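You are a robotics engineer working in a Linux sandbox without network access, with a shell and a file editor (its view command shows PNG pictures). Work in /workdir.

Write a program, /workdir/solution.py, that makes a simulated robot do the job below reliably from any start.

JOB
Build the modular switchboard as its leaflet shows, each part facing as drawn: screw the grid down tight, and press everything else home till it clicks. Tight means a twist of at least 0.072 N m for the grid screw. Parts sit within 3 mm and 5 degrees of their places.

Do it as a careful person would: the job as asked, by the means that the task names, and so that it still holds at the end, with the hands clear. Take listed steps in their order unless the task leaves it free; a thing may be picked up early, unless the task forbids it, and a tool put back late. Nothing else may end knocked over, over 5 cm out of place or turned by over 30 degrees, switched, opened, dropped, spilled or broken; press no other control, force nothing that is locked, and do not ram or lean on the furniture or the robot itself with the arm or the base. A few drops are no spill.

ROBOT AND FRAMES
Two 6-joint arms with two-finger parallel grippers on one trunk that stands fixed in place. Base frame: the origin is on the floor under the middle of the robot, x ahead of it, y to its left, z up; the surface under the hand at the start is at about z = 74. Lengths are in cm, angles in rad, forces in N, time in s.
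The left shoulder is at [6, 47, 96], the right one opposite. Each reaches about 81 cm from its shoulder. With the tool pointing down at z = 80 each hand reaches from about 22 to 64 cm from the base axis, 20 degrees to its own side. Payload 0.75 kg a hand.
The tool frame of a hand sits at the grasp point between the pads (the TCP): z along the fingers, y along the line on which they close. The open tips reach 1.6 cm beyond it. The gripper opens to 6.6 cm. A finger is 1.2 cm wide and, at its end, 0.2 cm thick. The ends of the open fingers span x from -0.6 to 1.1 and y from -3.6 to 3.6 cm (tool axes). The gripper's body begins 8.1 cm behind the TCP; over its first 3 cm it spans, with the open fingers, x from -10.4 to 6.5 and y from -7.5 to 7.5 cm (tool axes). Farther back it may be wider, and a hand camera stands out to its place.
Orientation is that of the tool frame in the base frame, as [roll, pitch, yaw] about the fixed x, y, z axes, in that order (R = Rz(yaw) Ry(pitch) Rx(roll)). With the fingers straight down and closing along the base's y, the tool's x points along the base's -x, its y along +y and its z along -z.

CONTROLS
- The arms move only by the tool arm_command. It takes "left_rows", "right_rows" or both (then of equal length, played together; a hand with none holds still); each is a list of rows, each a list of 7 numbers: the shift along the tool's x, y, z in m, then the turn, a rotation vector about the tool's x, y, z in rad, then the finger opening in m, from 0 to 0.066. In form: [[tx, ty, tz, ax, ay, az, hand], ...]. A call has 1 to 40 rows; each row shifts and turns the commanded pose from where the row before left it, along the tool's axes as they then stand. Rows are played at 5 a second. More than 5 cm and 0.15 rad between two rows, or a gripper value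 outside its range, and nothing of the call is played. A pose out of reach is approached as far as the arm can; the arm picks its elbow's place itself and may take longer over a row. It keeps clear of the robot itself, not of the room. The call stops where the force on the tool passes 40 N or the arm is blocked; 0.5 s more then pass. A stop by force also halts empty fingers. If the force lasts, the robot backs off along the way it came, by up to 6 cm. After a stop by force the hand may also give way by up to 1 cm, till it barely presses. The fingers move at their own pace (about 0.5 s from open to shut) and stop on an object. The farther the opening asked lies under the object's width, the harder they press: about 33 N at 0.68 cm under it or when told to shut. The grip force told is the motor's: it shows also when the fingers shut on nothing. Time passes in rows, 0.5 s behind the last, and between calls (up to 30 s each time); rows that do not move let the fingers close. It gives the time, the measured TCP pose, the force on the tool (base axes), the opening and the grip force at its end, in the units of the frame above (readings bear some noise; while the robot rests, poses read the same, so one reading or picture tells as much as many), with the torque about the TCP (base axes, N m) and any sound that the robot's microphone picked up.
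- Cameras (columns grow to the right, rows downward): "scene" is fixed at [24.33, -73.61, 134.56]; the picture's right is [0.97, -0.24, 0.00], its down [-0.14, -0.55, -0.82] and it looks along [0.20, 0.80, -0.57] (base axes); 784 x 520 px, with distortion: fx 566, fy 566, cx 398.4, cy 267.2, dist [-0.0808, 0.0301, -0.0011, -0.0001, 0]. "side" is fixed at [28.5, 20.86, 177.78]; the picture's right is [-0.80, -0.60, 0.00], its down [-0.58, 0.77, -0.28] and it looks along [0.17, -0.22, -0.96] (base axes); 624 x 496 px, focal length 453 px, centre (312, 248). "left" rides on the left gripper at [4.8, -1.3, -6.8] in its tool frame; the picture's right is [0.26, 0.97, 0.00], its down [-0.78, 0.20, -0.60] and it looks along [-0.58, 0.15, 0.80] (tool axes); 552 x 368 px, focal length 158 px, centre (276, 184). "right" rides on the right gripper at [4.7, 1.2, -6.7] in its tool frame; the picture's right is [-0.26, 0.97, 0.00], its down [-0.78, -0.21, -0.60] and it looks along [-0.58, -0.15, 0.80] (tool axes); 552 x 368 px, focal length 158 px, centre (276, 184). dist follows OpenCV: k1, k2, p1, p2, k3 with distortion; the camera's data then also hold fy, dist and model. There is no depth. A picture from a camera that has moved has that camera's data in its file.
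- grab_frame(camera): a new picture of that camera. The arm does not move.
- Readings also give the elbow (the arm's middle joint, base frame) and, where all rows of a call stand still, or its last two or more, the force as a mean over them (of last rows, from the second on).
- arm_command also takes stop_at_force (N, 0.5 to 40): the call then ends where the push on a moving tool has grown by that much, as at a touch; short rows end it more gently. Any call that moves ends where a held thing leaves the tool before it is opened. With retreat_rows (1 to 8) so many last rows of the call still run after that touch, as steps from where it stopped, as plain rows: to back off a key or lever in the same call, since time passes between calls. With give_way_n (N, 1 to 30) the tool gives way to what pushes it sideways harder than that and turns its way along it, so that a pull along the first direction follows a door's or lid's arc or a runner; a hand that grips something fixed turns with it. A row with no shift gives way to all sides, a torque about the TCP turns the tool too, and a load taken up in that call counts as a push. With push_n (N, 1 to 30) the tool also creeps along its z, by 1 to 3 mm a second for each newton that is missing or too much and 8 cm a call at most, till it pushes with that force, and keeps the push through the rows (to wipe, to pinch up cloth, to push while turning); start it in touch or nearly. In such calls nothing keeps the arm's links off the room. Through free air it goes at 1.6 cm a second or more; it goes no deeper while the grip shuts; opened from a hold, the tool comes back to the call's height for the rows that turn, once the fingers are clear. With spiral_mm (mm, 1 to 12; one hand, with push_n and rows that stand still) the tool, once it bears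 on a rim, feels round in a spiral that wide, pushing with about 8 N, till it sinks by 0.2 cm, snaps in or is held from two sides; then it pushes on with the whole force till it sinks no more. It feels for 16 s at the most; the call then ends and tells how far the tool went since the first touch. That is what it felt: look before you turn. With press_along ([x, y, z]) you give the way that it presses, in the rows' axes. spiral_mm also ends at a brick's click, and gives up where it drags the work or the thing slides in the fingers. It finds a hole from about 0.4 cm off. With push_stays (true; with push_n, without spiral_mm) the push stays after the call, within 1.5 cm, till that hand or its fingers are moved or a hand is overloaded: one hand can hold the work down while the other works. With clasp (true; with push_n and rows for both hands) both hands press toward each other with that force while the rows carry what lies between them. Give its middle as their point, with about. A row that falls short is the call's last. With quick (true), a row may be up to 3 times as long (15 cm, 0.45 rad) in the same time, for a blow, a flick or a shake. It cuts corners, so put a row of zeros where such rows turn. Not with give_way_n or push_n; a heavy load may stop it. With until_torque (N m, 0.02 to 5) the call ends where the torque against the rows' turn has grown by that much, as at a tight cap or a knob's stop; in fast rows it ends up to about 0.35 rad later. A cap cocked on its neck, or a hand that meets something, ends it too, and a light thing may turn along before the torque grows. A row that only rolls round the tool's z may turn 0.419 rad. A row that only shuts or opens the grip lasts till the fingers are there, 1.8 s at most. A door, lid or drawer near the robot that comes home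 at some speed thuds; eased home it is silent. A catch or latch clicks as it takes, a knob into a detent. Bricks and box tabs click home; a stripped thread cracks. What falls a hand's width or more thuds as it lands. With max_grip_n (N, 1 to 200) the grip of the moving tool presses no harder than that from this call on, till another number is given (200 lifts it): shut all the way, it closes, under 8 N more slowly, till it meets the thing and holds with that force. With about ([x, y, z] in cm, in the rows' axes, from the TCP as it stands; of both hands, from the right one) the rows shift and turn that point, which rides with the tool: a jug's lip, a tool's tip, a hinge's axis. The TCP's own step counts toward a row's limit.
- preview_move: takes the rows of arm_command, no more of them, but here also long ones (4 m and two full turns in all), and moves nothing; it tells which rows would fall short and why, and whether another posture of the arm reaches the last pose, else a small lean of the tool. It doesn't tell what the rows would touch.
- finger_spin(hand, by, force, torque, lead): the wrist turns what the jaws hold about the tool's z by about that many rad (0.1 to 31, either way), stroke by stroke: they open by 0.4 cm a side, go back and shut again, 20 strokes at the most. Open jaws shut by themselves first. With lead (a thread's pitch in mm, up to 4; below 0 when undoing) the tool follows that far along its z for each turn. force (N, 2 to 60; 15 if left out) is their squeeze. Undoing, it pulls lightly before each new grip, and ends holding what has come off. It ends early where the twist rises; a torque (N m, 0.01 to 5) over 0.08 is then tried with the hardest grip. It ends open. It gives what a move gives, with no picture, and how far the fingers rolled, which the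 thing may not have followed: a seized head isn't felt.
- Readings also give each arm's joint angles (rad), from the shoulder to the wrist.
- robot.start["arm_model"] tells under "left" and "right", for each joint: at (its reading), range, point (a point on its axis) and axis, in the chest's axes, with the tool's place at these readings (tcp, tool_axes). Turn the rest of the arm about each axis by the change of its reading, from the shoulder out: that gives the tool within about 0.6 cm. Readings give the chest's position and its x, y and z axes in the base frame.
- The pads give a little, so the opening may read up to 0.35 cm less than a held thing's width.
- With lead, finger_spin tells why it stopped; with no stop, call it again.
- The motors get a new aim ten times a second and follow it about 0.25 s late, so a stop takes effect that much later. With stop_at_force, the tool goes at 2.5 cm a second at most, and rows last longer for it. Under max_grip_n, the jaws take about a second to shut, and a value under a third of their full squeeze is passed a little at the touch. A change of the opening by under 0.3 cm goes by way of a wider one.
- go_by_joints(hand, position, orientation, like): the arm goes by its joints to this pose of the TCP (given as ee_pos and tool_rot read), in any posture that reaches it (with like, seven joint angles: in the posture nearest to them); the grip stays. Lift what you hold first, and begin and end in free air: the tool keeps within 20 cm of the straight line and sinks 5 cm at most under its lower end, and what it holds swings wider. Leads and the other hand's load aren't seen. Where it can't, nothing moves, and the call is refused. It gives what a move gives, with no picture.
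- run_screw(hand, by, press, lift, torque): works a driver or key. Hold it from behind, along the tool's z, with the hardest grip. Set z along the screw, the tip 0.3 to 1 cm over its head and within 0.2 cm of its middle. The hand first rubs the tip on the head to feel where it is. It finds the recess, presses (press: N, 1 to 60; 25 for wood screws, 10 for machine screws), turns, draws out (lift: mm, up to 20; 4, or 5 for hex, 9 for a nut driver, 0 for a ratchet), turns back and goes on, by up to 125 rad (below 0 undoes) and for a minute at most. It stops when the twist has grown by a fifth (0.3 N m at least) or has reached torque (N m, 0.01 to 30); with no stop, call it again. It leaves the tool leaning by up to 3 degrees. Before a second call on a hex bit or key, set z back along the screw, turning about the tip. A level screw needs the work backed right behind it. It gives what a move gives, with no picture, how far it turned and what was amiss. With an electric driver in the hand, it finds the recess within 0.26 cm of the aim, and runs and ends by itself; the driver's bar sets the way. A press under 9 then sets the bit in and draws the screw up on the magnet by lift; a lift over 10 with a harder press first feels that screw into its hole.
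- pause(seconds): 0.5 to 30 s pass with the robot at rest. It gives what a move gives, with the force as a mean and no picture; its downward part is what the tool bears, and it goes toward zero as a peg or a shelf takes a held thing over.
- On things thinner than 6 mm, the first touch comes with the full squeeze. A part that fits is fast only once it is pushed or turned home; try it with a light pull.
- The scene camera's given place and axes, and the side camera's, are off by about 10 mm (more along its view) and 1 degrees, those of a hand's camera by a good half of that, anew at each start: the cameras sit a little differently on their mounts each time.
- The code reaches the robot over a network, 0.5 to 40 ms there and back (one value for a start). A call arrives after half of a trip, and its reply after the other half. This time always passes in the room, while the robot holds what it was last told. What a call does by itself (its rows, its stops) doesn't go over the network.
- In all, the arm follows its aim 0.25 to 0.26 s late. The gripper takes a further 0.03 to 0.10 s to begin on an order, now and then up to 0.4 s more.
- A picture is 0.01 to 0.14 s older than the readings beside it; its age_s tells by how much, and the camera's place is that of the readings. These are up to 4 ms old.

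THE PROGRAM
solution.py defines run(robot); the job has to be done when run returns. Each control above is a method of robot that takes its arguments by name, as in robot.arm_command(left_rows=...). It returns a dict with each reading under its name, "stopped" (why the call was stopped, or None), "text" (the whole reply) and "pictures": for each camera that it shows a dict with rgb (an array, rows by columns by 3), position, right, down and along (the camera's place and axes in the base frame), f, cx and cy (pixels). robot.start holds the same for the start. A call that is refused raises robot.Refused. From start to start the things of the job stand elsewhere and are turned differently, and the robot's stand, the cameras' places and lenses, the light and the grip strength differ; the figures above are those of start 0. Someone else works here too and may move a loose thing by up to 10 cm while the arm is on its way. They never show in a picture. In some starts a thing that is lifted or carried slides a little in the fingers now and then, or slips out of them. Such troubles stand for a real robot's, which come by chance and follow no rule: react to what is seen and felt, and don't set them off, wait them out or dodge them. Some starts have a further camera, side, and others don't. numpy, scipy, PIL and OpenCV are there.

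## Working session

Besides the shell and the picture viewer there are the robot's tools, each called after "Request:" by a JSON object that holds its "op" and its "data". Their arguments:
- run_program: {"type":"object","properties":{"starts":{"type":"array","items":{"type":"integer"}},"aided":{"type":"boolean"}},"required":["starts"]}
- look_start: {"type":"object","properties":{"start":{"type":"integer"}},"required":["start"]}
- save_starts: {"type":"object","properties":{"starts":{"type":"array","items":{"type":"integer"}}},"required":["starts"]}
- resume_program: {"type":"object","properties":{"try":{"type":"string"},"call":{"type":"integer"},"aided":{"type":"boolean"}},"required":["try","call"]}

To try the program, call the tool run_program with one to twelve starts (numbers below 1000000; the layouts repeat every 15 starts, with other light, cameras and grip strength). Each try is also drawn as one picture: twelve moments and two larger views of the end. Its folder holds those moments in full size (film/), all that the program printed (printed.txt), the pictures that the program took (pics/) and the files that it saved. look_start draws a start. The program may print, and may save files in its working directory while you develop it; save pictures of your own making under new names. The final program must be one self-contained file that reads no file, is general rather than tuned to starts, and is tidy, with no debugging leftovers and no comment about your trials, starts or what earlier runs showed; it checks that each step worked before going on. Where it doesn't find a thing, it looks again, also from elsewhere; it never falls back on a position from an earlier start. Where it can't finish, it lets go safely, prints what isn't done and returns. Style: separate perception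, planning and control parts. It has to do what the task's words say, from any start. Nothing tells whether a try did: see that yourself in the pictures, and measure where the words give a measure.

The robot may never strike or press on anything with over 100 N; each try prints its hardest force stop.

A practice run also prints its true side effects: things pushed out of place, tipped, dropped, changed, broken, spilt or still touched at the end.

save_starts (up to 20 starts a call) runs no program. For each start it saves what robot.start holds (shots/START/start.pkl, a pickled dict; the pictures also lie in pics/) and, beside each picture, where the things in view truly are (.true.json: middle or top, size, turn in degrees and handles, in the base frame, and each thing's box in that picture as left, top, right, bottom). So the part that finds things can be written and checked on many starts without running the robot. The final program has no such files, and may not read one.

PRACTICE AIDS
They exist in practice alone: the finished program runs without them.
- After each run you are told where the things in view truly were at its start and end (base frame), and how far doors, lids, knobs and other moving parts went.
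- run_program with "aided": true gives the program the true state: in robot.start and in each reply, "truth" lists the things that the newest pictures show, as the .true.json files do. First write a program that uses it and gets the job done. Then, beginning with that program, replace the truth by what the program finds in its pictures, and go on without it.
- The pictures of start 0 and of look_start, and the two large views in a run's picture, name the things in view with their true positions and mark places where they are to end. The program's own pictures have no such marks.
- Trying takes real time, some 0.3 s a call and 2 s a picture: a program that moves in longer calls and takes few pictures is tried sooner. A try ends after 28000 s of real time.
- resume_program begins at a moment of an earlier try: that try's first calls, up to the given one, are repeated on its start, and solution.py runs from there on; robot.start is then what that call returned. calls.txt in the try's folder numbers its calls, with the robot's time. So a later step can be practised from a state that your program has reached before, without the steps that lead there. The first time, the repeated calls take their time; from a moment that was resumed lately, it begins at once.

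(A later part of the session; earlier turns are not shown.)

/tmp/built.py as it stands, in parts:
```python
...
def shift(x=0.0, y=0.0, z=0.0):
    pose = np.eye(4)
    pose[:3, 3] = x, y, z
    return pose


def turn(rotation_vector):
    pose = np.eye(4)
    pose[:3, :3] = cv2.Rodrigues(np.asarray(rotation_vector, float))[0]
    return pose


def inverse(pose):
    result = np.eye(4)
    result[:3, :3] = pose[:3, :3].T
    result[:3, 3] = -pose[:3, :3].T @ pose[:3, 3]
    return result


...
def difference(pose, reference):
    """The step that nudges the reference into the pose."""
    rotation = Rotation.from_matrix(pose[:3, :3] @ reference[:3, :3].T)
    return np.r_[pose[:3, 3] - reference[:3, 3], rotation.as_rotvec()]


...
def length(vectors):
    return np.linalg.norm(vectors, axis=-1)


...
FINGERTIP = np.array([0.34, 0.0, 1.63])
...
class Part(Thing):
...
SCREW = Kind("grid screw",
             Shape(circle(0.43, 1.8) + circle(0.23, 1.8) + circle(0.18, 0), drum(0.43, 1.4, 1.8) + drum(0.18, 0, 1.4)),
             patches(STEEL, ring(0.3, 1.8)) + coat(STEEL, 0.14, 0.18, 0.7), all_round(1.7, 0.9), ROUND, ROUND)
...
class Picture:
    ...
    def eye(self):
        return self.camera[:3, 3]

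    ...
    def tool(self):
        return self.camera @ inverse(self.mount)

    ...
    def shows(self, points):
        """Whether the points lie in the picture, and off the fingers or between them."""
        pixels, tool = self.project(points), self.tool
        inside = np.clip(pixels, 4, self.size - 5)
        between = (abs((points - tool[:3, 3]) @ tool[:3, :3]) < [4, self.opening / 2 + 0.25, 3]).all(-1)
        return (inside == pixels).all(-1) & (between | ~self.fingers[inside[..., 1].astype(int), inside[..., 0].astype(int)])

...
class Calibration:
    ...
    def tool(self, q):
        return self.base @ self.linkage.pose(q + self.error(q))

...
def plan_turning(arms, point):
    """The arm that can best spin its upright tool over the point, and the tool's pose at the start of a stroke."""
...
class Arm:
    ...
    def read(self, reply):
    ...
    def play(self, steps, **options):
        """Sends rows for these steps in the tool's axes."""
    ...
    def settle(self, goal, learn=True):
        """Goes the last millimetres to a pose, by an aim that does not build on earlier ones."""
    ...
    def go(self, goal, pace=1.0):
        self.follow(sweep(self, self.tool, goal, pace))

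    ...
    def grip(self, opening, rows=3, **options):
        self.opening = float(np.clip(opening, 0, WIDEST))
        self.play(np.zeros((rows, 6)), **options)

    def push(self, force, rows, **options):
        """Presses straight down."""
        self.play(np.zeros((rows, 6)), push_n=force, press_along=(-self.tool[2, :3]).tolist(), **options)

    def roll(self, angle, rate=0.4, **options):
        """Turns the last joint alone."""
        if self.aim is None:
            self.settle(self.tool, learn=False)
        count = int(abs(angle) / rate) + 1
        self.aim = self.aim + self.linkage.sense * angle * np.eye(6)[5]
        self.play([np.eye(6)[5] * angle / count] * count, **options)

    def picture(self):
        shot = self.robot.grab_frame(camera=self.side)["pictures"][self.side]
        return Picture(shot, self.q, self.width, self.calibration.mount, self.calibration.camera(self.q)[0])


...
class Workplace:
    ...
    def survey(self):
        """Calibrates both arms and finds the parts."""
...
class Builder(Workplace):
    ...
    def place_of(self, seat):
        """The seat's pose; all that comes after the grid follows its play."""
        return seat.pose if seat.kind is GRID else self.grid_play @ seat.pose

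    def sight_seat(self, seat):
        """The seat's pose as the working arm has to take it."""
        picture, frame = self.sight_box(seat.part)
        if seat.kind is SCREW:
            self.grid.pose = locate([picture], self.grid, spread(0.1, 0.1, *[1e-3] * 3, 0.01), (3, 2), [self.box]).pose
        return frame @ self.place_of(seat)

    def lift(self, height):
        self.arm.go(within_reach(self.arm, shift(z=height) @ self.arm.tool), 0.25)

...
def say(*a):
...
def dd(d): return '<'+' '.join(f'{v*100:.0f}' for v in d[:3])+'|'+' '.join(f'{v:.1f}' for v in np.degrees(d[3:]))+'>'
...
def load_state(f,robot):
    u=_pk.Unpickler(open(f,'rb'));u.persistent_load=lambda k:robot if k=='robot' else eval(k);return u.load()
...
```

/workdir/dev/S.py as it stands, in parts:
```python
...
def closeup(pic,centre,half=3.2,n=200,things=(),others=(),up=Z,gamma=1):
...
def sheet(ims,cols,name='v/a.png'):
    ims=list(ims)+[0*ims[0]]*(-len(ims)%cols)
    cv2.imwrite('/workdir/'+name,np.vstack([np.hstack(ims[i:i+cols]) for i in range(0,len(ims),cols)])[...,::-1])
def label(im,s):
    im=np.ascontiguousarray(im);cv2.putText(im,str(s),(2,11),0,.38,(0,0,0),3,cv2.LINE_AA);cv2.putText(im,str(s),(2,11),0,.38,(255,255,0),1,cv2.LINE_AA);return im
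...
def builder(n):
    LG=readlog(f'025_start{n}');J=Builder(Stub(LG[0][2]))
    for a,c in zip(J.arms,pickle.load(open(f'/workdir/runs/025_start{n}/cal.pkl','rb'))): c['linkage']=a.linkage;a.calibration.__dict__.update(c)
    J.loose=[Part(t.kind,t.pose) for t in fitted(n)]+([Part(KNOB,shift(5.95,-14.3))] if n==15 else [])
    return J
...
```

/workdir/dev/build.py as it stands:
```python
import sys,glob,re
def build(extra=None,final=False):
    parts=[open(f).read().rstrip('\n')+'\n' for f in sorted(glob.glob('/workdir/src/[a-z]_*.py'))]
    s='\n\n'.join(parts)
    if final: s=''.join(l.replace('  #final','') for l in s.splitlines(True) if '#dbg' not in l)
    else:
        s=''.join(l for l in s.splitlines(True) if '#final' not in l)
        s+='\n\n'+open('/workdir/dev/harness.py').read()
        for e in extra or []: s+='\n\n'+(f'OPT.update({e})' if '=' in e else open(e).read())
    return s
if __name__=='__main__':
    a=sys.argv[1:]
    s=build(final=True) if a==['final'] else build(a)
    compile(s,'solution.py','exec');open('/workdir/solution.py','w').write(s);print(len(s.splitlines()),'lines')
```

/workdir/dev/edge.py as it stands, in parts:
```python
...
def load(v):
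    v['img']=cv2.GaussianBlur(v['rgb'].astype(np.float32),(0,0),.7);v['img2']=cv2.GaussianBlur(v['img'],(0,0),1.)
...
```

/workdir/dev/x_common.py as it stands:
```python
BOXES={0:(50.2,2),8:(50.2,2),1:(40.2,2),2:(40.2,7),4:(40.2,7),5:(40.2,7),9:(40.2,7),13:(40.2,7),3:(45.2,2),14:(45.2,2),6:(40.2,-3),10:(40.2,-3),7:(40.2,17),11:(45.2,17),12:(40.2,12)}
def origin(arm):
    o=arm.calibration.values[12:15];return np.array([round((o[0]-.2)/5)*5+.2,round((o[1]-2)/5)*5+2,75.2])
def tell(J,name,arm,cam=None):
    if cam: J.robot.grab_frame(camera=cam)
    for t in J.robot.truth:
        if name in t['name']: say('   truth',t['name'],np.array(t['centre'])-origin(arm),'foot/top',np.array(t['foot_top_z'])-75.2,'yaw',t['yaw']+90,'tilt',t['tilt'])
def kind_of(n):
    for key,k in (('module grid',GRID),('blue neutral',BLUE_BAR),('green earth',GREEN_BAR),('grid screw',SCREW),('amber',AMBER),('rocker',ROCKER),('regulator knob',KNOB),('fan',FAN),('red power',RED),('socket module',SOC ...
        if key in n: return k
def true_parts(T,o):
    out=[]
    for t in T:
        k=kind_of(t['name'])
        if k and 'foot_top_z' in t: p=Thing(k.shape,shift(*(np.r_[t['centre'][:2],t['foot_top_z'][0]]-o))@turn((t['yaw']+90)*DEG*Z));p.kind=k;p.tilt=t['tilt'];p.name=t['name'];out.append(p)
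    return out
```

```bash
cd /workdir && grep -h SEAT runs/030_start21/say.txt runs/044_start5/say.txt; sed -n 405,415p runs/044_start7/calls.txt | cut -c1-100; python3 - <<'E'
import pickle
f=open('runs/044_start7/log.pkl','rb');done=set()
while True:
    try: name,kw,r=pickle.load(f)
    except EOFError: break
    if isinstance(r,str): continue
    for t in r.get('truth') or []:
        if ('driv' in t['name'] or 'box' in t['name']) and t['name'] not in done: done.add(t['name']);print(t)
E
cat dev/S.py; ls runs | tail -30
```

```text
[0] SEAT 3 grid screw call 0 t 341.2
[1229] SEAT 4 grid screw call 1228 t 2079.3
[159] SEAT 0 blue neutral bar call 158 t 243.5
[224] SEAT 1 green earth bar call 223 t 361.2
[251] SEAT 2 module grid call 250 t 395.3
[281] SEAT 3 grid screw call 280 t 432.8
[464] SEAT 4 grid screw call 463 t 649.5
405 546.4 s grab_frame
406 547.2 s go_by_joints
407 548.5 s arm_command
408 553.0 s arm_command
409 554.3 s arm_command
410 555.5 s arm_command
411 558.9 s arm_command
412 558.9 s grab_frame
413 559.7 s go_by_joints
414 559.7 s grab_frame
415 560.5 s go_by_joints
{'name': 'wooden wall box', 'centre': [40.2, 17.0, 77.7], 'size': [22.5, 16.0, 5.0], 'yaw': -90.0, 'tilt': 0, 'foot_top_z': [75.2, 80.2]}
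{'name': 'cross screwdriver', 'centre': [55.5, 17.5, 76.7], 'size': [20.4, 3.4, 3.1], 'yaw': -90.0, 'tilt': 0, 'foot_top_z': [75.2, 78.3], 'handles': [[55.5, 23.1, 76.7]]}
import sys,pickle,json,glob,time,linecache
sys.path.insert(0,'/workdir')
from dev.build import build
from dev.mont import mont
_src=build();open('/tmp/built.py','w').write(_src)
exec(compile(_src,'/tmp/built.py','exec'))
def readlog(run):
    f=open(glob.glob(f'/workdir/runs/{run}*/log.pkl')[0] if '_' not in run else f'/workdir/runs/{run}/log.pkl','rb');out=[]
    while True:
        try: n,kw,r=pickle.load(f)
        except EOFError: return out
        if n!='start' and isinstance(r,dict):
            for v in (r.get('pictures') or {}).values(): v['rgb']=cv2.imdecode(v['rgb'],1)
        out.append((n,kw,r))
def overlay(pic,things,others=(),sc=2,fingers=False):
    im=cv2.resize(np.clip(pic.rgb,0,255).astype(np.uint8),None,fx=sc,fy=sc,interpolation=cv2.INTER_CUBIC)
    if fingers: cv2.drawContours(im,cv2.findContours(cv2.resize(pic.fingers.astype(np.uint8),None,fx=sc,fy=sc),cv2.RETR_LIST,1)[0],-1,(255,0,255),1)
    for t in things:
        for u in pic.project(edge_points(pic,t,[o for o in (*things,*others) if o is not t],4)[0]): cv2.circle(im,tuple(np.round(((u+.5)*sc-.5)*16).astype(int)),14,(0,255,255),-1,cv2.LINE_AA,4)
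    return im
def P4(p,R):
    T=np.eye(4);T[:3,:3]=R;T[:3,3]=p;return T
exec(open('/workdir/dev/x_common.py').read())
class Stub:
    def __init__(s,st): s.start=st
def replay(run,n=None,cal=None):
    """pictures of a run with the calibration applied; each has .other (tool of the other arm), .truth, .call"""
    LG=readlog(run);cal=cal or (f'/workdir/runs/{run}/cal.pkl' if n is None else None)
    st=LG[0][2] if n is None else pickle.load(open(f'/workdir/shots/{n}/start.pkl','rb'));A={s:Arm(Stub(st),s,[]) for s in('left','right')};out=[]
    for a,c in zip(A.values(),pickle.load(open(cal or f'/workdir/dev/cal{n}.pkl','rb'))):
        c['linkage']=a.linkage;a.calibration.__dict__.update(c)
    for i,(name,kw,r) in enumerate(LG):
        if isinstance(r,str): continue
        if name!='grab_frame':
            for a in A.values(): a.read(r)
        elif kw['camera'] in A:
            a=A[kw['camera']];a.robot.grab_frame=lambda camera:r
            p=a.picture();p.side=a.side;p.call=i;p.raw=r['pictures'][a.side]['rgb'];p.truth=r.get('truth');p.origin=origin(a);p.other=A['left' if a.side=='right' else 'right'].tool;out.append(p)
    return out
def fitdims(make,dims,groups,reaches=(3,2,2),sig=.15):
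    """groups: list of [pictures,pose,cov,others]"""
    from scipy.optimize import least_squares
    keys=list(dims);x0=np.array([dims[k] for k in keys],float);x=x0.copy()
    for reach in reaches:
        O=[];sh=make(**dict(zip(keys,x)))
        for gi,g in enumerate(groups):
            for p in g[0]:
                t=Thing(sh,g[1]);pts,nr=edge_points(p,t,g[3],3)
                if not len(pts): continue
                px,st=nearest_edges(p,p.project(pts),nr,reach);eye=apply(inverse(g[1]),p.eye)
                E=sh.outline(eye);loc=apply(inverse(g[1]),pts);d=E[:,1]-E[:,0]
                fr=np.clip(((loc[:,None]-E[:,0])*d).sum(-1)/(d*d).sum(-1),0,1);idx=length(loc[:,None]-E[:,0]-fr[...,None]*d).argmin(1)
                m=st>6;O.append((gi,p,eye,idx[m],fr[np.arange(len(idx)),idx][m,None],px[m],nr[m]))
        def res(v):
            sh=make(**dict(zip(keys,v[:len(keys)])));st=v[len(keys):].reshape(-1,6);o=[(v[:len(keys)]-x0)/sig*.3]
            for gi,p,eye,idx,fr,px,nr in O:
                E=sh.outline(eye);o.append(((p.project(apply(nudged(groups[gi][1],st[gi]),E[idx,0]*(1-fr)+E[idx,1]*fr))-px)*nr).sum(1))
            return np.concatenate(o+[s/np.sqrt(np.diag(g[2])) for s,g in zip(st,groups)])
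        s=least_squares(res,np.r_[x,np.zeros(6*len(groups))],loss='cauchy',f_scale=.4,max_nfev=8);x=s.x[:len(keys)]
        for g,st in zip(groups,s.x[len(keys):].reshape(-1,6)): g[1]=nudged(g[1],st)
    print({k:round(float(v),2) for k,v in zip(keys,x)},np.median(abs(s.fun)).round(2))
    return make(**dict(zip(keys,x)))
def zoom(pic,things,centre,half=45,sc=4,others=(),gamma=1):
    u=pic.project(np.array(centre,float));M=np.array([[sc,0,(half-u[0])*sc],[0,sc,(half-u[1])*sc]])
    im=cv2.warpAffine(getattr(pic,'raw',None) if hasattr(pic,'raw') else np.clip(pic.rgb,0,255).astype(np.uint8),M,(int(2*half*sc),int(2*half*sc)),flags=cv2.INTER_CUBIC)
    if gamma!=1: im=(255*(im/255.)**gamma).astype(np.uint8)
    for t in things:
        for v in pic.project(edge_points(pic,t,[o for o in (*things,*others) if o is not t],3)[0]): cv2.circle(im,tuple(np.round((M@[*v,1])*16).astype(int)),14,(0,255,255),-1,cv2.LINE_AA,4)
    return im
def set5(ks=range(6)):
    out=[]
    for d in pickle.load(open('/workdir/dev/set5.pkl','rb')):
        if d['k'] in ks:
            raw=cv2.imdecode(d['png'],1);p=Picture(dict(rgb=raw,f=157.9,cx=276,cy=184),None,d['w'],d['mount'],d['camera']);p.raw=raw;p.k=d['k'];p.truth=d['truth'];p.origin=d['origin'];out.append(p)
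    return out
def all_true(n):
    seen=[]
    for f in sorted(glob.glob(f'/workdir/shots/{n}/pics/*.true.json')):
        for t in json.load(open(f))['things']:
            if not any(s['name']==t['name'] and length(np.subtract(s['centre'],t['centre']))<.5 for s in seen): seen.append(t)
    return seen
def views_of(P,kind,far=18):
    V=[]
    for p in P:
        if not p.truth: continue
        parts=true_parts(p.truth,p.origin)
        for t in parts:
            if t.kind is kind and t.tilt<3:
                e=apply(inverse(t.pose),p.eye)-[0,0,kind.shape.high[2]];c=apply(t.pose,kind.shape.surface())
                if length(e)<far and p.shows(c).all() and not p.blocked(c,[o for o in parts if o is not t]).mean()>.1: V.append((length(e),p,t,e,[o for o in parts if o is not t]))
    return sorted(V,key=lambda v:v[0])
def survey(n):
    D,seen,o=pickle.load(open(f'/workdir/dev/set{n}.pkl','rb'));out=[]
    for d in D:
        raw=cv2.imdecode(d['png'],1);p=Picture(dict(rgb=raw,f=d['f'],cx=276,cy=184),d['joints'],d['w'],d['mount'],d['camera']);p.raw=raw;p.truth=seen;p.origin=o;p.side=d['side'];p.call=d['call'];p.n=n
        if p.eye[2]<37: out.append(p)
    return out,true_parts(seen,o)
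SETS=(15,17,18,21,22,26,27,40)
def closeup(pic,centre,half=3.2,n=200,things=(),others=(),up=Z,gamma=1):
    a=unit(np.array(centre,float)-pic.eye);r=unit(np.cross(a,up+[1e-3,0,0]));d=np.cross(a,r);D=length(centre-pic.eye)
    g=lattice(*[np.linspace(-half,half,n)]*2);px=pic.project(centre+g[:,:1]*d+g[:,1:]*r).reshape(n,n,2).astype(np.float32)
    im=cv2.remap(pic.raw if hasattr(pic,'raw') else np.clip(pic.rgb,0,255).astype(np.uint8),px,None,cv2.INTER_CUBIC)
    if gamma!=1: im=(255*(im/255.)**gamma).astype(np.uint8)
    for t in things:
        q=edge_points(pic,t,[o for o in (*things,*others) if o is not t],2)[0]-pic.eye
        for v in (np.c_[q@r,q@d]/(q@a)[:,None]*D/half+1)*(n-1)/2: cv2.circle(im,tuple(np.round(v*16).astype(int)),10,(0,255,255),-1,cv2.LINE_AA,4)
    return im
def sheet(ims,cols,name='v/a.png'):
    ims=list(ims)+[0*ims[0]]*(-len(ims)%cols)
    cv2.imwrite('/workdir/'+name,np.vstack([np.hstack(ims[i:i+cols]) for i in range(0,len(ims),cols)])[...,::-1])
def label(im,s):
    im=np.ascontiguousarray(im);cv2.putText(im,str(s),(2,11),0,.38,(0,0,0),3,cv2.LINE_AA);cv2.putText(im,str(s),(2,11),0,.38,(255,255,0),1,cv2.LINE_AA);return im
def fitted(n):
    out=[]
    for name,pose in pickle.load(open('/workdir/dev/fitted.pkl','rb'))[n]:
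        k=kind_of(name);t=Thing(k.shape,pose);t.kind=k;t.name=name;out.append(t)
    return out
def all_views(kind,far=20,sets=SETS,cache={}):
    V=[]
    for n in sets:
        if n not in cache: cache[n]=survey(n)[0]
        parts=fitted(n)
        for t in parts:
            if t.kind is kind:
                o=[x for x in parts if x is not t]+[Thing(BOX)];c=apply(t.pose,kind.shape.surface());c=c[c[:,2]>c[:,2].max()-.2]
                for p in cache[n]:
                    e=apply(inverse(t.pose),p.eye)-[0,0,kind.shape.high[2]]
                    if length(e)<far and p.shows(c).all() and not p.blocked(c,o).mean()>.1: V.append((length(e),p,t,e,o))
    return sorted(V,key=lambda v:v[0])
def mosaic(P,z,xs=(-16,22),ys=(-43,42),c=.1):
    a,b=np.arange(xs[1],xs[0],-c),np.arange(ys[1],ys[0],-c);g=lattice(a,b,[z]).reshape(len(a),len(b),3);S=0;W=1e-30
    for p in P:
        w=p.shows(g)*((p.eye[2]-z)/length(g-p.eye))**30/length(g-p.eye)**4;S=S+w[...,None]*p.colours(p.project(g));W=W+w
    im=np.ascontiguousarray(np.clip(S/W[...,None],0,255).astype(np.uint8))
    for x in range(-15,25,5):
        for y in range(-40,45,5): cv2.drawMarker(im,(int((ys[1]-y)/c),int((xs[1]-x)/c)),(0,255,255),0,5)
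    return im
def builder(n):
    LG=readlog(f'025_start{n}');J=Builder(Stub(LG[0][2]))
    for a,c in zip(J.arms,pickle.load(open(f'/workdir/runs/025_start{n}/cal.pkl','rb'))): c['linkage']=a.linkage;a.calibration.__dict__.update(c)
    J.loose=[Part(t.kind,t.pose) for t in fitted(n)]+([Part(KNOB,shift(5.95,-14.3))] if n==15 else [])
    return J
import copy,io
class Done(Exception): pass
class Replayer(Recorder):
    class Refused(Exception): pass
    def __init__(s,LG,i): s.LG,s.i=LG,i;s.start=LG[0][2];s.truth=None;s.moved=0;s.last=LG[i][2]
    def __getattr__(s,name):
        def call(**kw):
            s.i+=1
            if s.i>=len(s.LG) or s.LG[s.i][0]!=name: raise Done(s.i)
            r=s.LG[s.i][2]
            if isinstance(r,str): raise s.Refused(r)
            if r.get('truth'): s.truth=r['truth']
            return r
        return call
def seat_calls(run):
    return {int(l.split()[2]):int(l[1:l.index(']')]) for l in open(f'/workdir/runs/{run}/say.txt') if ' SEAT ' in l}
def snaps(run,tag=None,calls=None):
    """(call, tag, builder, picture, extra) as dumped by snap() in a run"""
    LG=readlog(run);f=open(f'/workdir/runs/{run}/snaps.pkl','rb')
    while True:
        try: i,t,blob=pickle.load(f)
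        except EOFError: return
        if (tag and t!=tag) or (calls is not None and i not in calls): continue
        R=Replayer(LG,i-1);u=pickle.Unpickler(io.BytesIO(blob));u.persistent_load=lambda k:R if k=='robot' else None if k=='none' else eval(k);J,x=u.load()
        p=J.arm.picture();p.raw=LG[i][2]['pictures'][J.arm.side]['rgb'];p.truth=R.truth;p.origin=origin(J.arm);R.i-=1
        yield i,t,J,p,x
029_start21
030_start21
031_start21
032_start21
033_start21
034_start21
035_start21
036_start21
037_start10
037_start11
037_start12
037_start2
037_start3
037_start4
037_start7
037_start8
038_start2
039_start2
040_start2
041_start2
042_start2
043_start2
044_start0
044_start1
044_start13
044_start3
044_start5
044_start6
044_start7
044_start9
```

```bash
cd /workdir && cat > dev/x11.py <<'E'
def experiment(robot):
    J=load_state('/workdir/runs/044_start7/state3.pkl',robot);arm=J.arms[0];J.arm=arm
    for a in J.arms: a.read(robot.start);a.aim=None
    seat=J.seats[3];place=J.place_of(seat);seat.part=Part(SCREW,place);J.built.append(seat.part);arm.opening=1.4
    def yaw():
        arm.picture();return [(t['yaw'],t['centre'][2]) for t in robot.truth if t['name']=='grid screw' and t['centre'][2]>78]
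    def twist(n=8):
        o=[arm.twist]
        for _ in range(n-1): arm.read(robot.pause(seconds=.5));o.append(arm.twist)
        return round(np.mean(o)*100,1)
    _,start=plan_turning([arm],[*place[:2,3],5.0]);start=inverse(place)@start@turn(1.5*Z)@shift(-.34)
    say(yaw())
    arm.roll(1.5);say('free',twist(12))
    for op,F in [(.4,10),(.4,20),(.4,30),(.1,30),(.6,30),(.4,30)]:
        arm.grip(2);arm.go(shift(z=1.0)@place@start,.3)
        arm.settle(shift(z=1.0)@J.sight_seat(seat)@start);goal=J.sight_seat(seat)@start
        arm.grip(op)
        for _ in range(4):
            arm.settle(shift(z=.2)@goal);d=difference(arm.tool,goal)
            if length(d[:2])<.06: break
        say('OP',op,F,dd(d),'w',arm.width,arm.force)
        arm.go(shift(z=-.3)@goal,.05);say(' touch',dd(difference(arm.tool,goal)),arm.force)
        arm.push(F,12,push_stays=True);say(' push',dd(difference(arm.tool@shift(*FINGERTIP),goal@shift(*FINGERTIP))),arm.force,twist(4))
        for k in range(3):
            arm.play([np.eye(6)[5]*.08]*5,push_n=F,push_stays=True,about=FINGERTIP.tolist())
            say(' turn',dd(difference(arm.tool@shift(*FINGERTIP),goal@shift(*FINGERTIP))),arm.force,'w',arm.width,'T',twist(),yaw())
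        J.lift(1.2);say(' up',dd(difference(arm.tool,goal)),yaw())
E
python3 dev/build.py dev/x11.py
```

```text
2203 lines
```

Request:
{"op": "resume_program", "data": {"try": "044_start7", "call": 411, "aided": true}}

```text
start 7: the program ran to its end; ended at 856 s after 268 calls; force stops 2, the hardest at 42 N; side effects: none; picture: runs/045_start7/film.png
truly, at the start (base frame, cm): grey module grid middle [36.2, 44.0, 77.6], turned -90.0 degrees; blue neutral bar middle [52.2, -3.5, 75.9], turned -90.0 degrees; green earth bar middle [57.2, -3.5, 75.9], turned -90.0 degrees; grid screw middle [53.5, -14.5, 76.1], turned 102.0 degrees; amber indicator module middle [40.0, -6.2, 76.9], turned -90.0 degrees; white rocker switch middle [29.1, 9.1, 76.9], turned -1.0 degrees; white rocker switch middle [28.5, -0.3, 76.9], turned -65.0 degrees; white rocker switch middle [29.0, -20.9, 76.9], turned -31.0 degrees; fan regulator middle [56.6, -21.2, 77.4], turned -115.0 degrees; red power switch middle [29.4, -13.9, 76.9], turned -75.0 degrees; socket module middle [48.2, -10.5, 76.9], turned -90.0 degrees; cream blank module middle [47.5, -3.3, 76.9], turned -140.0 degrees; white rocker switch middle [36.0, -18.0, 76.9], turned -172.0 degrees; grey bell push middle [50.2, -19.1, 76.9], turned -16.0 degrees; white cover plate middle [51.8, 44.0, 77.7], turned -90.0 degrees; black regulator knob middle [42.5, -19.4, 75.9], turned -97.0 degrees
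truly, at the end (base frame, cm): grey module grid middle [40.4, 16.7, 79.5], turned -89.0 degrees; blue neutral bar middle [43.4, 16.8, 76.5], turned -89.0 degrees; green earth bar middle [37.4, 16.7, 76.5], turned 91.0 degrees; grid screw middle [40.5, 7.8, 79.3], turned -23.0 degrees; amber indicator module middle [40.2, -6.4, 76.9], turned -90.0 degrees; white rocker switch middle [29.3, 8.9, 76.9], turned -1.0 degrees; white rocker switch middle [28.7, -0.5, 76.9], turned -65.0 degrees; white rocker switch middle [29.2, -21.1, 76.9], turned -31.0 degrees; fan regulator middle [56.8, -21.4, 77.4], turned -115.0 degrees; red power switch middle [29.6, -14.1, 76.9], turned -75.0 degrees; socket module middle [48.4, -10.7, 76.9], turned -90.0 degrees; cream blank module middle [47.7, -3.5, 76.9], turned -140.0 degrees; white rocker switch middle [36.2, -18.2, 76.9], turned -172.0 degrees; grey bell push middle [50.4, -19.3, 76.9], turned -16.0 degrees; white cover plate middle [51.9, 43.8, 77.7], turned -90.0 degrees; black regulator knob middle [42.7, -19.6, 75.9], turned -97.0 degrees
```

```bash
cd /workdir && cut -c1-190 runs/045_start7/say.txt
```

```text
[1] [(1.0, 79.3)]
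[14] free 1.8
[22] OP 0.4 10 <3 -1 17|-0.0 0.2 -0.0> w 0.35 [-5.3 4.7 0.4]
[23] touch <0 3 2|0.2 -0.1 0.0> [-1.6 1.5 9.3]
[27] push <2 0 2|0.1 -0.2 0.0> [-2.1 2.8 11.3] 1.1
[36] turn <-3 -11 4|-0.1 -0.3 -22.5> [-5.8 6.3 11.1] w 0.35 T -0.7 [(1.0, 79.3)]
[45] turn <-12 -21 3|-0.1 -0.4 -45.4> [-3.4 2. 9.4] w 0.35 T 1.0 [(0.0, 79.3)]
[54] turn <-20 -34 3|-0.1 -0.4 -68.2> [-5.5 4.8 11.7] w 0.32 T 2.8 [(0.0, 79.3)]
[57] up <-26 -79 124|0.0 -0.6 -68.3> [(0.0, 79.3)]
[64] OP 0.4 20 <1 2 26|-0.1 -0.3 -0.1> w 0.32 [-0.4 0.2 2.7]
[65] touch <18 -21 3|-0.5 -0.2 0.1> [-5.8 7.1 4.4]
[69] push <22 -33 1|-0.8 -0.4 -0.2> [-5.9 7.7 21.2] -4.2
[78] turn <21 -56 1|-1.0 -0.9 -22.3> [-9.5 8.8 20.1] w 0.41 T 2.0 [(0.0, 79.3)]
[87] turn <17 -81 1|-0.9 -1.3 -45.3> [-7.6 7.4 20.3] w 0.35 T 1.2 [(0.0, 79.3)]
[96] turn <15 -94 -2|-0.6 -1.8 -67.9> [-8.8 8.9 21.1] w 0.29 T -1.5 [(0.0, 79.3)]
[99] up <11 -140 122|-0.7 -2.1 -69.1> [(0.0, 79.3)]
[106] OP 0.4 30 <4 2 27|0.1 -0.0 0.0> w 0.43 [0.6 -1. 3.3]
[107] touch <3 -1 6|-0.0 -0.2 -0.0> [-0.1 2.4 10.7]
[111] push <12 -14 3|-0.6 -0.6 -0.2> [-7.9 11.7 30.7] -5.2
[120] turn <59 -37 -18|-1.2 -1.5 -22.2> [-4.2 6. 22.3] w 0.46 T -3.2 [(-6.0, 79.3)]
[129] turn <45 -56 -25|-1.0 -2.0 -44.0> [-9.2 10.2 32.2] w 0.49 T 8.3 [(-26.0, 79.3)]
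[130] ! w 0.35 stopped in row 5 (left hand): the force on the tool passed its limit at 42 N (the readings are from after the stop)
[138] turn <32 -60 -25|-0.7 -1.8 -64.9> [0.2 -1.1 4.4] w 0.35 T 11.8 [(-42.0, 79.3)]
[141] up <8 -74 28|-0.5 -1.0 -63.4> [(-43.0, 79.8)]
[148] OP 0.1 30 <0 -1 24|0.1 0.1 0.1> w 0.0 [0.2 -1.2 2.8]
[149] touch <3 -2 8|0.0 -0.0 0.1> [-1.1 1.6 10.7]
[153] push <5 -8 1|-0.4 -0.4 -0.3> [-10.3 11.7 31.8] -10.5
[162] turn <16 -37 3|-1.1 -1.0 -22.6> [-8.8 9.5 27.3] w 0.0 T -2.7 [(-30.0, 79.3)]
[171] turn <25 -87 -34|-1.1 -2.1 -45.5> [-9.4 10.4 25.5] w 0.0 T 0.4 [(-29.0, 79.3)]
[180] turn <30 -88 -34|-1.5 -2.1 -58.8> [-9.5 8. 31. ] w 0.0 T 128.4 [(-23.0, 79.3)]
[183] up <-6 -97 20|-1.2 -1.1 -59.8> [(-24.0, 79.7)]
[191] OP 0.6 30 <-1 -2 16|0.1 -0.0 -0.1> w 0.61 [-3.7 4.2 -0.1]
[192] touch <0 -1 4|-0.1 -0.1 0.2> [-0.7 1.9 10.4]
[196] push <8 -14 1|-0.5 -0.4 0.3> [-10.2 11.7 29.7] -3.7
[205] turn <16 -38 2|-0.9 -1.1 -22.4> [-9.8 9.8 25.6] w 0.67 T -2.5 [(-23.0, 79.3)]
[214] turn <103 -74 -1|-1.4 -3.2 -45.1> [-5.6 8.1 29.8] w 0.55 T -10.2 [(-23.0, 79.3)]
[223] turn <131 -79 -3|-0.9 -4.0 -67.6> [-1.7 5.3 31.1] w 0.58 T -5.5 [(-23.0, 79.3)]
[226] up <117 -113 116|-0.9 -4.2 -67.7> [(-23.0, 79.3)]
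[233] OP 0.4 30 <3 3 20|0.1 -0.1 0.1> w 0.41 [0.9 -1.4 2.4]
[234] touch <3 3 5|0.1 -0.1 0.1> [-1.4 1.5 9. ]
[238] push <12 -10 1|-0.9 -0.2 -0.2> [-9. 11.6 32.9] -5.0
[247] turn <22 -39 1|-1.2 -1.0 -22.5> [-9.1 11. 24.5] w 0.49 T -4.2 [(-23.0, 79.3)]
[249] ! w 0.32 stopped (left hand): the force on the tool passed its limit at 40 N (the readings are from after the stop)
[256] turn <86 -71 -31|-1.4 -2.7 -45.4> [-3.4 8. 29.3] w 0.32 T -4.3 [(-23.0, 79.3)]
[265] turn <120 -67 -36|-0.8 -3.8 -67.8> [-14.6 17.7 32.2] w 0.29 T -5.1 [(-23.0, 79.3)]
[268] up <110 -93 84|-0.7 -3.8 -68.3> [(-23.0, 79.3)]
[268] END clock 856.2 real 366.33 cpu 1.91 MB 96
```

```bash
cd /workdir; for r in 033 034 035 036; do echo == $r; cut -c1-130 runs/${r}_start21/say.txt | head -48; done; cat dev/x8.py
```

```text
== 033
[4] [{'name': 'grid screw', 'centre': [40.0, -12.0, 79.3], 'size': [0.9, 0.9, 1.8], 'yaw': 102.0, 'tilt': 0, 'foot_top_z': [78.4, 
[10] GRIP <3 -7 3|0.1 -0.1 0.0> w 0.77 [-6.7 -8.2 4.1]
[15] [-0.05 -0.02 -0.03 -0.04] -0.03 w 0.78 6.9 [102.0]
[20] [-0.11 -0.08 -0.05 -0.05] -0.07 w 0.79 6.7 [105.0]
[25] [-0.22 -0.14 -0.09 -0.11] -0.14 w 0.78 8.2 [107.0]
[30] [-0.23 -0.13 -0.15 -0.16] -0.17 w 0.77 8.9 [110.0]
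[35] [-0.21 -0.14 -0.15 -0.15] -0.16 w 0.79 10.4 [112.0]
[37] ! w 1.4 right hand out of reach, approached as far as the arm can: row 9 (row 9: joint 6 at its end (1 is at the shoulder); s
[43] GRIP <-6 4 1|0.2 0.1 -0.4> w 0.79 [-5.1 -6.6 1.2]
[48] [-0.09 -0.05 -0.1 -0.04] -0.07 w 0.78 4.4 [113.0]
[53] [-0.17 -0.14 -0.05 -0.11] -0.12 w 0.78 6.8 [133.0]
[58] [-0.12 -0.15 -0.15 -0.16] -0.14 w 0.79 11.9 [159.0]
[63] [-0.18 -0.1 -0.1 -0.11] -0.12 w 0.78 11.2 [169.0]
[68] [-0.06 -0.05 -0.03 -0.08] -0.06 w 0.77 13.3 [-173.0]
[70] ! w 1.38 right hand out of reach, approached as far as the arm can: row 1 (row 1: joint 6 at its end (1 is at the shoulder); 
[77] GRIP <6 -1 1|0.2 -0.1 -0.2> w 0.76 [-0.1 -0.5 3.2]
[82] [0.04 0.05 0.04 0.03] 0.04 w 0.76 0.4 [171.0]
[87] [0.13 0.07 0.04 0.06] 0.07 w 0.76 1.6 [157.0]
[92] [0.03 0.06 0.01 0.03] 0.03 w 0.74 3.6 [153.0]
[97] [0.13 0.1 0.09 0.1 ] 0.1 w 0.74 0.4 [152.0]
[102] [0.1 0.07 0.07 0.05] 0.07 w 0.75 1.8 [146.0]
[110] GRIP <1 -5 3|0.2 0.1 0.0> w 0.79 [1.6 1.1 6.9]
[115] [0.08 0.08 0.1 0.06] 0.08 w 0.77 3.8 [136.0]
[120] [0.05 0.04 0.02 0.02] 0.03 w 0.77 4.3 [135.0]
[125] [0.07 0.01 0.01 0. ] 0.02 w 0.77 5.0 [132.0]
[130] [0.1 0.06 0.03 0.02] 0.05 w 0.78 0.4 [129.0]
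[135] [0.09 0.05 0.05 0.04] 0.06 w 0.77 2.5 [129.0]
[143] GRIP <-2 -2 3|0.0 0.3 -0.1> w 0.77 [-0.7 -0.7 7.3]
[148] [0.09 0.07 0.04 0.04] 0.06 w 0.79 5.6 [125.0]
[153] [0.1 0.07 0.06 0.06] 0.07 w 0.77 5.5 [124.0]
[158] [0.07 0.07 0.04 0.05] 0.06 w 0.78 5.5 [122.0]
[163] [0.05 0.01 0.03 0.02] 0.03 w 0.78 1.5 [117.0]
[168] [0.06 -0. -0.02 -0.01] 0.01 w 0.78 1.7 [116.0]
[170] END clock 979.5 real 453.44 cpu 1.7
== 034
[4] [102.0]
[6] air 0.06 1.19 False
[7] air 0.04 1.2 False
[8] air 0.03 1.2 False
[14] GRIP <2 -6 -1|0.1 -0.1 -0.2> w 0.78 [-1.3 -0.9 5.3] 32.9 [102.0]
[15] 0.08 1.21 None 0.07 w 0.78 0.3
[16] 0.08 1.23 None 0.07 w 0.77 5.6
[17] 0.08 1.23 None 0.12 w 0.79 5.7
[28] GRIP <-3 -2 -2|-0.0 0.1 -0.1> w 0.74 [-0.3 -0.4 -0.2] 32.9 [100.0]
[29] 0.1 1.22 None 0.06 w 0.75 -1.6
[30] 0.1 1.24 None -0.05 w 0.75 0.0
[31] 0.1 1.22 None 0.06 w 0.73 -0.5
[39] GRIP <7 -3 0|0.1 -0.3 -0.1> w 0.79 [-0.2 -0.4 4.7] 32.9 [100.0]
[40] 0.12 1.22 None 0.09 w 0.78 0.2
[41] 0.12 1.23 None 0.1 w 0.78 3.7
[42] 0.1 1.23 None 0.05 w 0.79 3.4
[50] GRIP <5 -2 -1|-0.2 -0.0 0.2> w 0.75 [-1. -2.3 8.1] 32.8 [99.0]
[51] 0.15 1.21 None 0.11 w 0.75 5.3
[52] 0.12 1.23 None 0.07 w 0.75 5.3
[53] 0.1 1.22 None 0.11 w 0.75 4.7
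[62] GRIP <-2 2 1|0.2 0.0 -0.0> w 0.74 [2.2 2.8 -0.4] 32.6 [99.0]
[63] 0.2 1.22 None 0.05 w 0.75 -3.7
[64] 0.1 1.23 None 0.04 w 0.75 0.0
[65] 0.08 1.23 None 0.03 w 0.73 0.2
[74] GRIP <-5 -6 -4|0.0 0.0 -0.1> w 0.74 [3.9 4.9 0.5] 33.2 [101.0]
[75] ! w 1.43 fingers rolled: 0.0 strokes: 2 stopped: the twist at the wrist rose to the torque asked for
[75] spin w 1.43 fingers rolled: 0.0 strokes: 2 stopped: the twist at the wrist rose to the torque asked for
[75] 1.49] right_tool_rot: [3.136, -0.014, -0.967] right_contact_force: [-0.8, -0.9, -0.5] right_mean force: [-0.63, -0.94, -0.2] 
[84] GRIP <7 -3 0|0.1 -0.2 0.2> w 0.77 [0.4 -0.6 5.2] 33.2 [101.0]
[85] spin w 1.47 fingers rolled: 1.501 strokes: 2
[85] 4] left_elbow: [4.3, 46.98, 126.5] right_ee_pos: [40.07, -12.03, 81.39] right_tool_rot: [-3.122, -0.009, -2.328] right_contac
[94] GRIP <3 -3 2|-0.1 -0.1 -0.2> w 0.77 [-1.5 -2.4 5.7] 32.5 [95.0]
[95] spin w 1.48 fingers rolled: 1.501 strokes: 2
[95] 4] left_elbow: [4.3, 46.98, 126.5] right_ee_pos: [39.98, -11.97, 81.4] right_tool_rot: [-3.129, -0.014, -2.337] right_contact
[99] [91.0]
[99] END clock 956.0 real 263.38 cpu 1.32
== 035
[16] air [-0.03 -0.01 0.01 -0.05 0.04 -0.04 -0.04 0. 0.07 -0.02] -0.7
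[27] G [0.6 0. 0.06] 0.09 w 0.79 0.74 F 1 1 t 1 [13 2 12 14 6 12] mean 9.7 lag 15
[36] G [0.58 0.04 0.01] 0.13 w 0.79 0.73 F -2 0 t -3 [8 6 6 9 0 7] mean 6.0 lag 16
[46] G [0.3 0.05 0.07] 0.13 w 0.76 0.73 F -2 0 t 3 [8 8 5 2 1 5] mean 4.9 lag 11
[55] G [0.26 -0.04 0.16] 0.15 w 0.78 0.73 F 0 1 t -6 [2 12 5 3 8 3] mean 5.5 lag 13
[64] G [-0.03 -0.01 0.07] 0.16 w 0.76 0.73 F -3 0 t 3 [7 10 8 6 6 10] mean 7.8 lag 11
[73] G [0.36 0.01 0.1 ] 0.15 w 0.76 0.73 F 0 1 t 1 [7 11 7 4 6 1] mean 6.0 lag 14
[82] G [0.53 0.07 0.05] 0.04 w 0.78 0.77 F 2 2 t -7 [2 2 6 11 11 10] mean 7.0 lag 18
[92] G [0.33 -0.04 0.05] 0.03 w 0.79 0.77 F 2 2 t -2 [9 6 8 4 4 12] mean 7.2 lag 8
[101] G [0.16 0.05 0.04] 0.12 w 0.79 0.73 F -2 0 t -2 [8 9 5 9 -2 8] mean 6.2 lag 13
[110] G [0.07 0.04 0.03] 0.03 w 0.79 0.76 F 3 5 t -4 [9 0 8 10 13 10] mean 8.3 lag 16
[119] G [0.08 0.03 0.07] 0.16 w 0.76 0.73 F -2 -1 t 0 [10 7 7 3 5 6] mean 6.3 lag 15
[128] G [0.68 -0.05 0.03] 0.15 w 0.77 0.66 F 2 3 t -4 [9 6 1 1 1 2] mean 3.3 lag 12
[137] G [0.51 0.01 0.14] 0.18 w 0.78 0.73 F -3 -1 t 3 [10 9 8 6 6 6] mean 7.6 lag 14
[146] G [0.16 -0.05 0.03] 0.07 w 0.79 0.76 F 0 0 t 0 [7 3 2 0 8 5] mean 4.1 lag 18
[157] G [0.63 0.02 0.04] 0.06 w 0.79 0.76 F 3 0 t -5 [0 6 10 9 12 11] mean 7.9 lag 19
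[166] G [0.03 -0.05 0.09] 0.18 w 0.76 0.73 F -3 0 t -3 [7 11 13 8 10 3] mean 8.6 lag 13
[175] G [0.53 -0.05 0.04] 0.06 w 0.79 0.75 F 1 1 t -1 [9 9 5 6 15 2] mean 7.6 lag 15
[184] G [0.53 -0. 0.08] 0.14 w 0.76 0.73 F -2 0 t -2 [12 9 10 7 6 3] mean 8.0 lag 19
[195] G [0.45 -0.07 0.02] 0.03 w 0.79 0.78 F 6 5 t -9 [8 10 5 10 12 11] mean 9.3 lag 18
[205] G [0.01 -0.01 0.04] 0.06 w 0.79 0.78 F -2 0 t 3 [14 9 7 11 8 10] mean 9.9 lag 15
[214] G [0.55 -0. 0.14] 0.15 w 0.77 0.74 F 1 1 t -2 [5 11 6 12 11 7] mean 8.6 lag 21
[223] G [0.13 -0.04 0.07] 0.17 w 0.76 0.74 F -2 0 t 2 [10 15 16 13 9 8] mean 11.7 lag 16
[232] G [0.35 -0.03 0.15] 0.16 w 0.78 0.74 F 0 0 t 0 [3 7 11 5 7 8] mean 6.8 lag 16
[241] G [0.44 0. 0.02] 0.02 w 0.79 0.78 F 2 2 t -5 [3 14 -4 7 8 9] mean 6.2 lag 16
[252] G [0.52 0.14 0.04] 0.06 w 0.79 0.78 F 5 1 t -1 [12 10 8 8 7 7] mean 8.7 lag 16
[262] G [0.46 -0.01 0.06] 0.17 w 0.76 0.74 F -3 0 t -4 [0 15 11 7 12 10] mean 9.3 lag 17
[271] G [0.57 -0.03 0.03] 0.05 w 0.79 0.78 F 2 4 t 2 [15 11 7 7 7 8] mean 9.1 lag 23
[281] G [0.05 0.09 0.03] 0.03 w 0.78 0.78 F 1 0 t -1 [8 4 8 4 10 5] mean 6.5 lag 14
[290] G [0.6 -0.04 0.11] 0.16 w 0.74 0.69 F 0 0 t 0 [10 -3 12 12 9 6] mean 7.6 lag 12
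[299] G [0.27 -0.03 0.18] 0.2 w 0.74 0.74 F -1 0 t 2 [8 10 14 12 6 6] mean 9.5 lag 16
[308] G [-0.02 -0.02 0.04] 0.03 w 0.77 0.77 F 7 6 t 1 [13 9 13 14 6 4] mean 9.9 lag 16
[317] G [0.47 -0.02 0.05] 0.06 w 0.79 0.77 F 1 0 t -3 [4 5 12 6 11 13] mean 8.3 lag 18
[326] G [0.21 0.03 0.06] 0.17 w 0.75 0.74 F -2 -1 t 6 [10 8 10 10 14 13] mean 10.8 lag 22
[337] G [0.37 0.16 0.03] 0.04 w 0.79 0.77 F 1 0 t -1 [6 11 3 8 4 11] mean 7.2 lag 16
[347] G [0.68 -0.05 0.12] 0.14 w 0.74 0.72 F -2 0 t -1 [4 4 12 19 12 14] mean 10.9 lag 15
[356] G [0.33 -0.05 0.02] 0.06 w 0.79 0.77 F -2 0 t 2 [11 10 8 8 6 5] mean 8.0 lag 16
[366] G [0.29 -0.07 0.13] 0.15 w 0.74 0.74 F 1 1 t 3 [4 6 9 7 9 6] mean 6.8 lag 7
[375] G [-0.07 -0.03 0.08] 0.15 w 0.75 0.74 F -2 0 t 1 [12 11 7 11 12 9] mean 10.2 lag 14
[384] G [0.63 -0.05 0.12] 0.14 w 0.74 0.7 F 1 1 t 3 [3 4 7 13 10 7] mean 7.4 lag 17
[393] G [0.52 -0.05 0.16] 0.31 w 0.74 0.75 F -4 -1 t 1 [7 6 5 1 0 0] mean 3.0 lag 11
[395] END clock 1171.6 real 734.94 cpu 1.35
== 036
[4] [-85.0]
[10] GRIP <-1 1 -2|-0.1 0.2 -0.4> w 0.78 [-2.9 -3.8 4.9]
[12] [58.0]
[22] GRIP <-3 3 4|0.0 0.1 0.1> w 0.73 [3.1 4.2 0.5]
[31] [4 2 8 0 0 6 -5 -2] mean 1.74 lag 6.3 w 0.73 -0.6 [30.0]
[40] [2 -3 5 1 6 4 4 8] mean 3.32 lag 7.32 w 0.76 -4.0 [1.0]
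[49] [1 4 9 4 3 4 4 5] mean 4.12 lag 5.33 w 0.76 -2.8 [-28.0]
[58] [7 4 4 3 3 1 4 3] mean 3.43 lag 6.49 w 0.75 -4.1 [-57.0]
[67] [5 -1 -1 2 3 4 3 -1] mean 1.56 lag 5.65 w 0.75 -3.5 [-85.0]
[76] GRIP <3 -6 0|-0.0 0.1 -0.1> w 0.74 [-0.4 -0.8 -0.4]
[85] [0 2 3 2 1 3 0 -1] mean 1.36 lag 7.98 w 0.74 0.1 [-113.0]
[94] [-2 1 1 1 1 1 -2 2] mean 0.63 lag 5.45 w 0.74 0.3 [-141.0]
[103] [0 1 -4 -3 0 3 -2 -1] mean -0.52 lag 2.91 w 0.74 0.4 [-169.0]
[112] [-4 1 8 -3 2 3 2 1] mean 1.25 lag 6.4 w 0.74 1.2 [163.0]
[121] [3 12 6 7 4 14 5 3] mean 6.53 lag 8.92 w 0.78 -0.4 [151.0]
[130] GRIP <1 -3 -4|-0.2 -0.0 -0.1> w 0.79 [3.5 2.5 -1.1]
[139] [6 12 11 7 9 8 7 8] mean 8.35 lag 14.54 w 0.73 0.0 [149.0]
[148] [13 14 10 9 12 12 9 6] mean 10.55 lag 15.71 w 0.78 0.3 [147.0]
[157] [11 9 9 7 7 6 8 12] mean 8.49 lag 13.55 w 0.74 -0.1 [145.0]
[166] [14 13 10 8 9 8 8 2] mean 8.72 lag 12.92 w 0.73 -2.6 [144.0]
[175] [1 9 4 11 14 7 5 5] mean 6.71 lag 7.15 w 0.75 -3.5 [144.0]
[177] END clock 647.4 real 314.47 cpu 1.2
def experiment(robot):
    J=load_state('/workdir/runs/030_start21/state4.pkl',robot);arm=J.arms[1];J.arm=arm
    for a in J.arms: a.read(robot.start);a.aim=None
    seat=J.seats[3];place=J.place_of(seat)
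    def t6(): return float(-Rotation.from_euler('xyz',arm.reply['right_tool_rot']).as_matrix()[:,2]@arm.reply['right_ft_torque'])
    def yaw():
        arm.picture();return [t['yaw'] for t in robot.truth if 'screw' in t['name']][:1]
    _,start=plan_turning([arm],[*place[:2,3],GRID_TOP]);start=inverse(place)@start
    arm.grip(1.4);J.lift(1.3);say(yaw())
    arm.roll(-2-arm.q[5])
    for T in (.06,.04,.025):
        q=arm.q[5];arm.roll(1.2,.41,until_torque=T);say('air',T,arm.q[5]-q,bool(arm.stopped))
    def grab(q6):
        arm.roll(q6-arm.q[5]);S=start@turn((q6+2.6)*Z)
        arm.settle(shift(z=1.15)@J.sight_seat(seat)@S);goal=shift(z=.1)@J.sight_seat(seat)@S@shift(-.2)
        for _ in range(6):
            arm.settle(goal,learn=False);d=difference(arm.tool,goal)
            if length(d[:2])<.1 and abs(d[2])<.04: break
        arm.grip(0,4);say('GRIP',dd(d),'w',arm.width,arm.force,arm.reply['right_grip_force'],[t['yaw'] for t in robot.truth if 'screw' in t['name']][:1])
    for Ts in ((.08,.08,.08),(.1,.1,.1),(.12,.12,.1),(.15,.12,.1),(.2,.1,.08)):
        grab(-2.4)
        for T in Ts:
            q=arm.q[5];arm.play([np.eye(6)[5]*.41]*3,until_torque=T);say(' ',T,arm.q[5]-q,str(arm.stopped)[:100],t6(),'w',arm.width,arm.force[2])
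        arm.grip(1.4);J.lift(1.3)
    for T in (.08,.1,.15):
        grab(-1.5)
        arm.read(robot.finger_spin(hand='right',by=1.5,force=60,torque=T,lead=.7));arm.aim=None;report(arm,'spin');say(arm.reply['text'][-500:])
        arm.grip(1.4);J.lift(1.3)
    say(yaw())
```

```bash
cd /workdir && cat > /tmp/a.py <<'E'
from dev.S import *
J=builder(15);L=J.arms[0].linkage
print(L.upper,L.fore,L.hand,L.crank,L.low,L.high,L.sense,J.arms[1].linkage.sense)
ims=[]
for n in (17,18,22,26):
    P,_=survey(n);c=np.array([15.3,1.5,1.5])
    P=sorted([p for p in P if p.shows(np.array([c,c+[0,8,0],c-[0,9,0]])).all()],key=lambda p:length(p.eye-c))
    for p in P[:1]: ims.append(label(closeup(p,c,12,480,up=X),f'{n} {p.eye.round(0)}'))
sheet(ims,2)
E
PYTHONPATH=. python3 /tmp/a.py
```

```text
Traceback (most recent call last):
  File "/tmp/a.py", line 1, in <module>
    from dev.S import *
  File "/workdir/dev/S.py", line 6, in <module>
    exec(compile(_src,'/tmp/built.py','exec'))
    ~~~~^^^^^^^^^^^^^^^^^^^^^^^^^^^^^^^^^^^^^^
  File "/tmp/built.py", line 13, in <module>
    import cv2
ModuleNotFoundError: No module named 'cv2'
```

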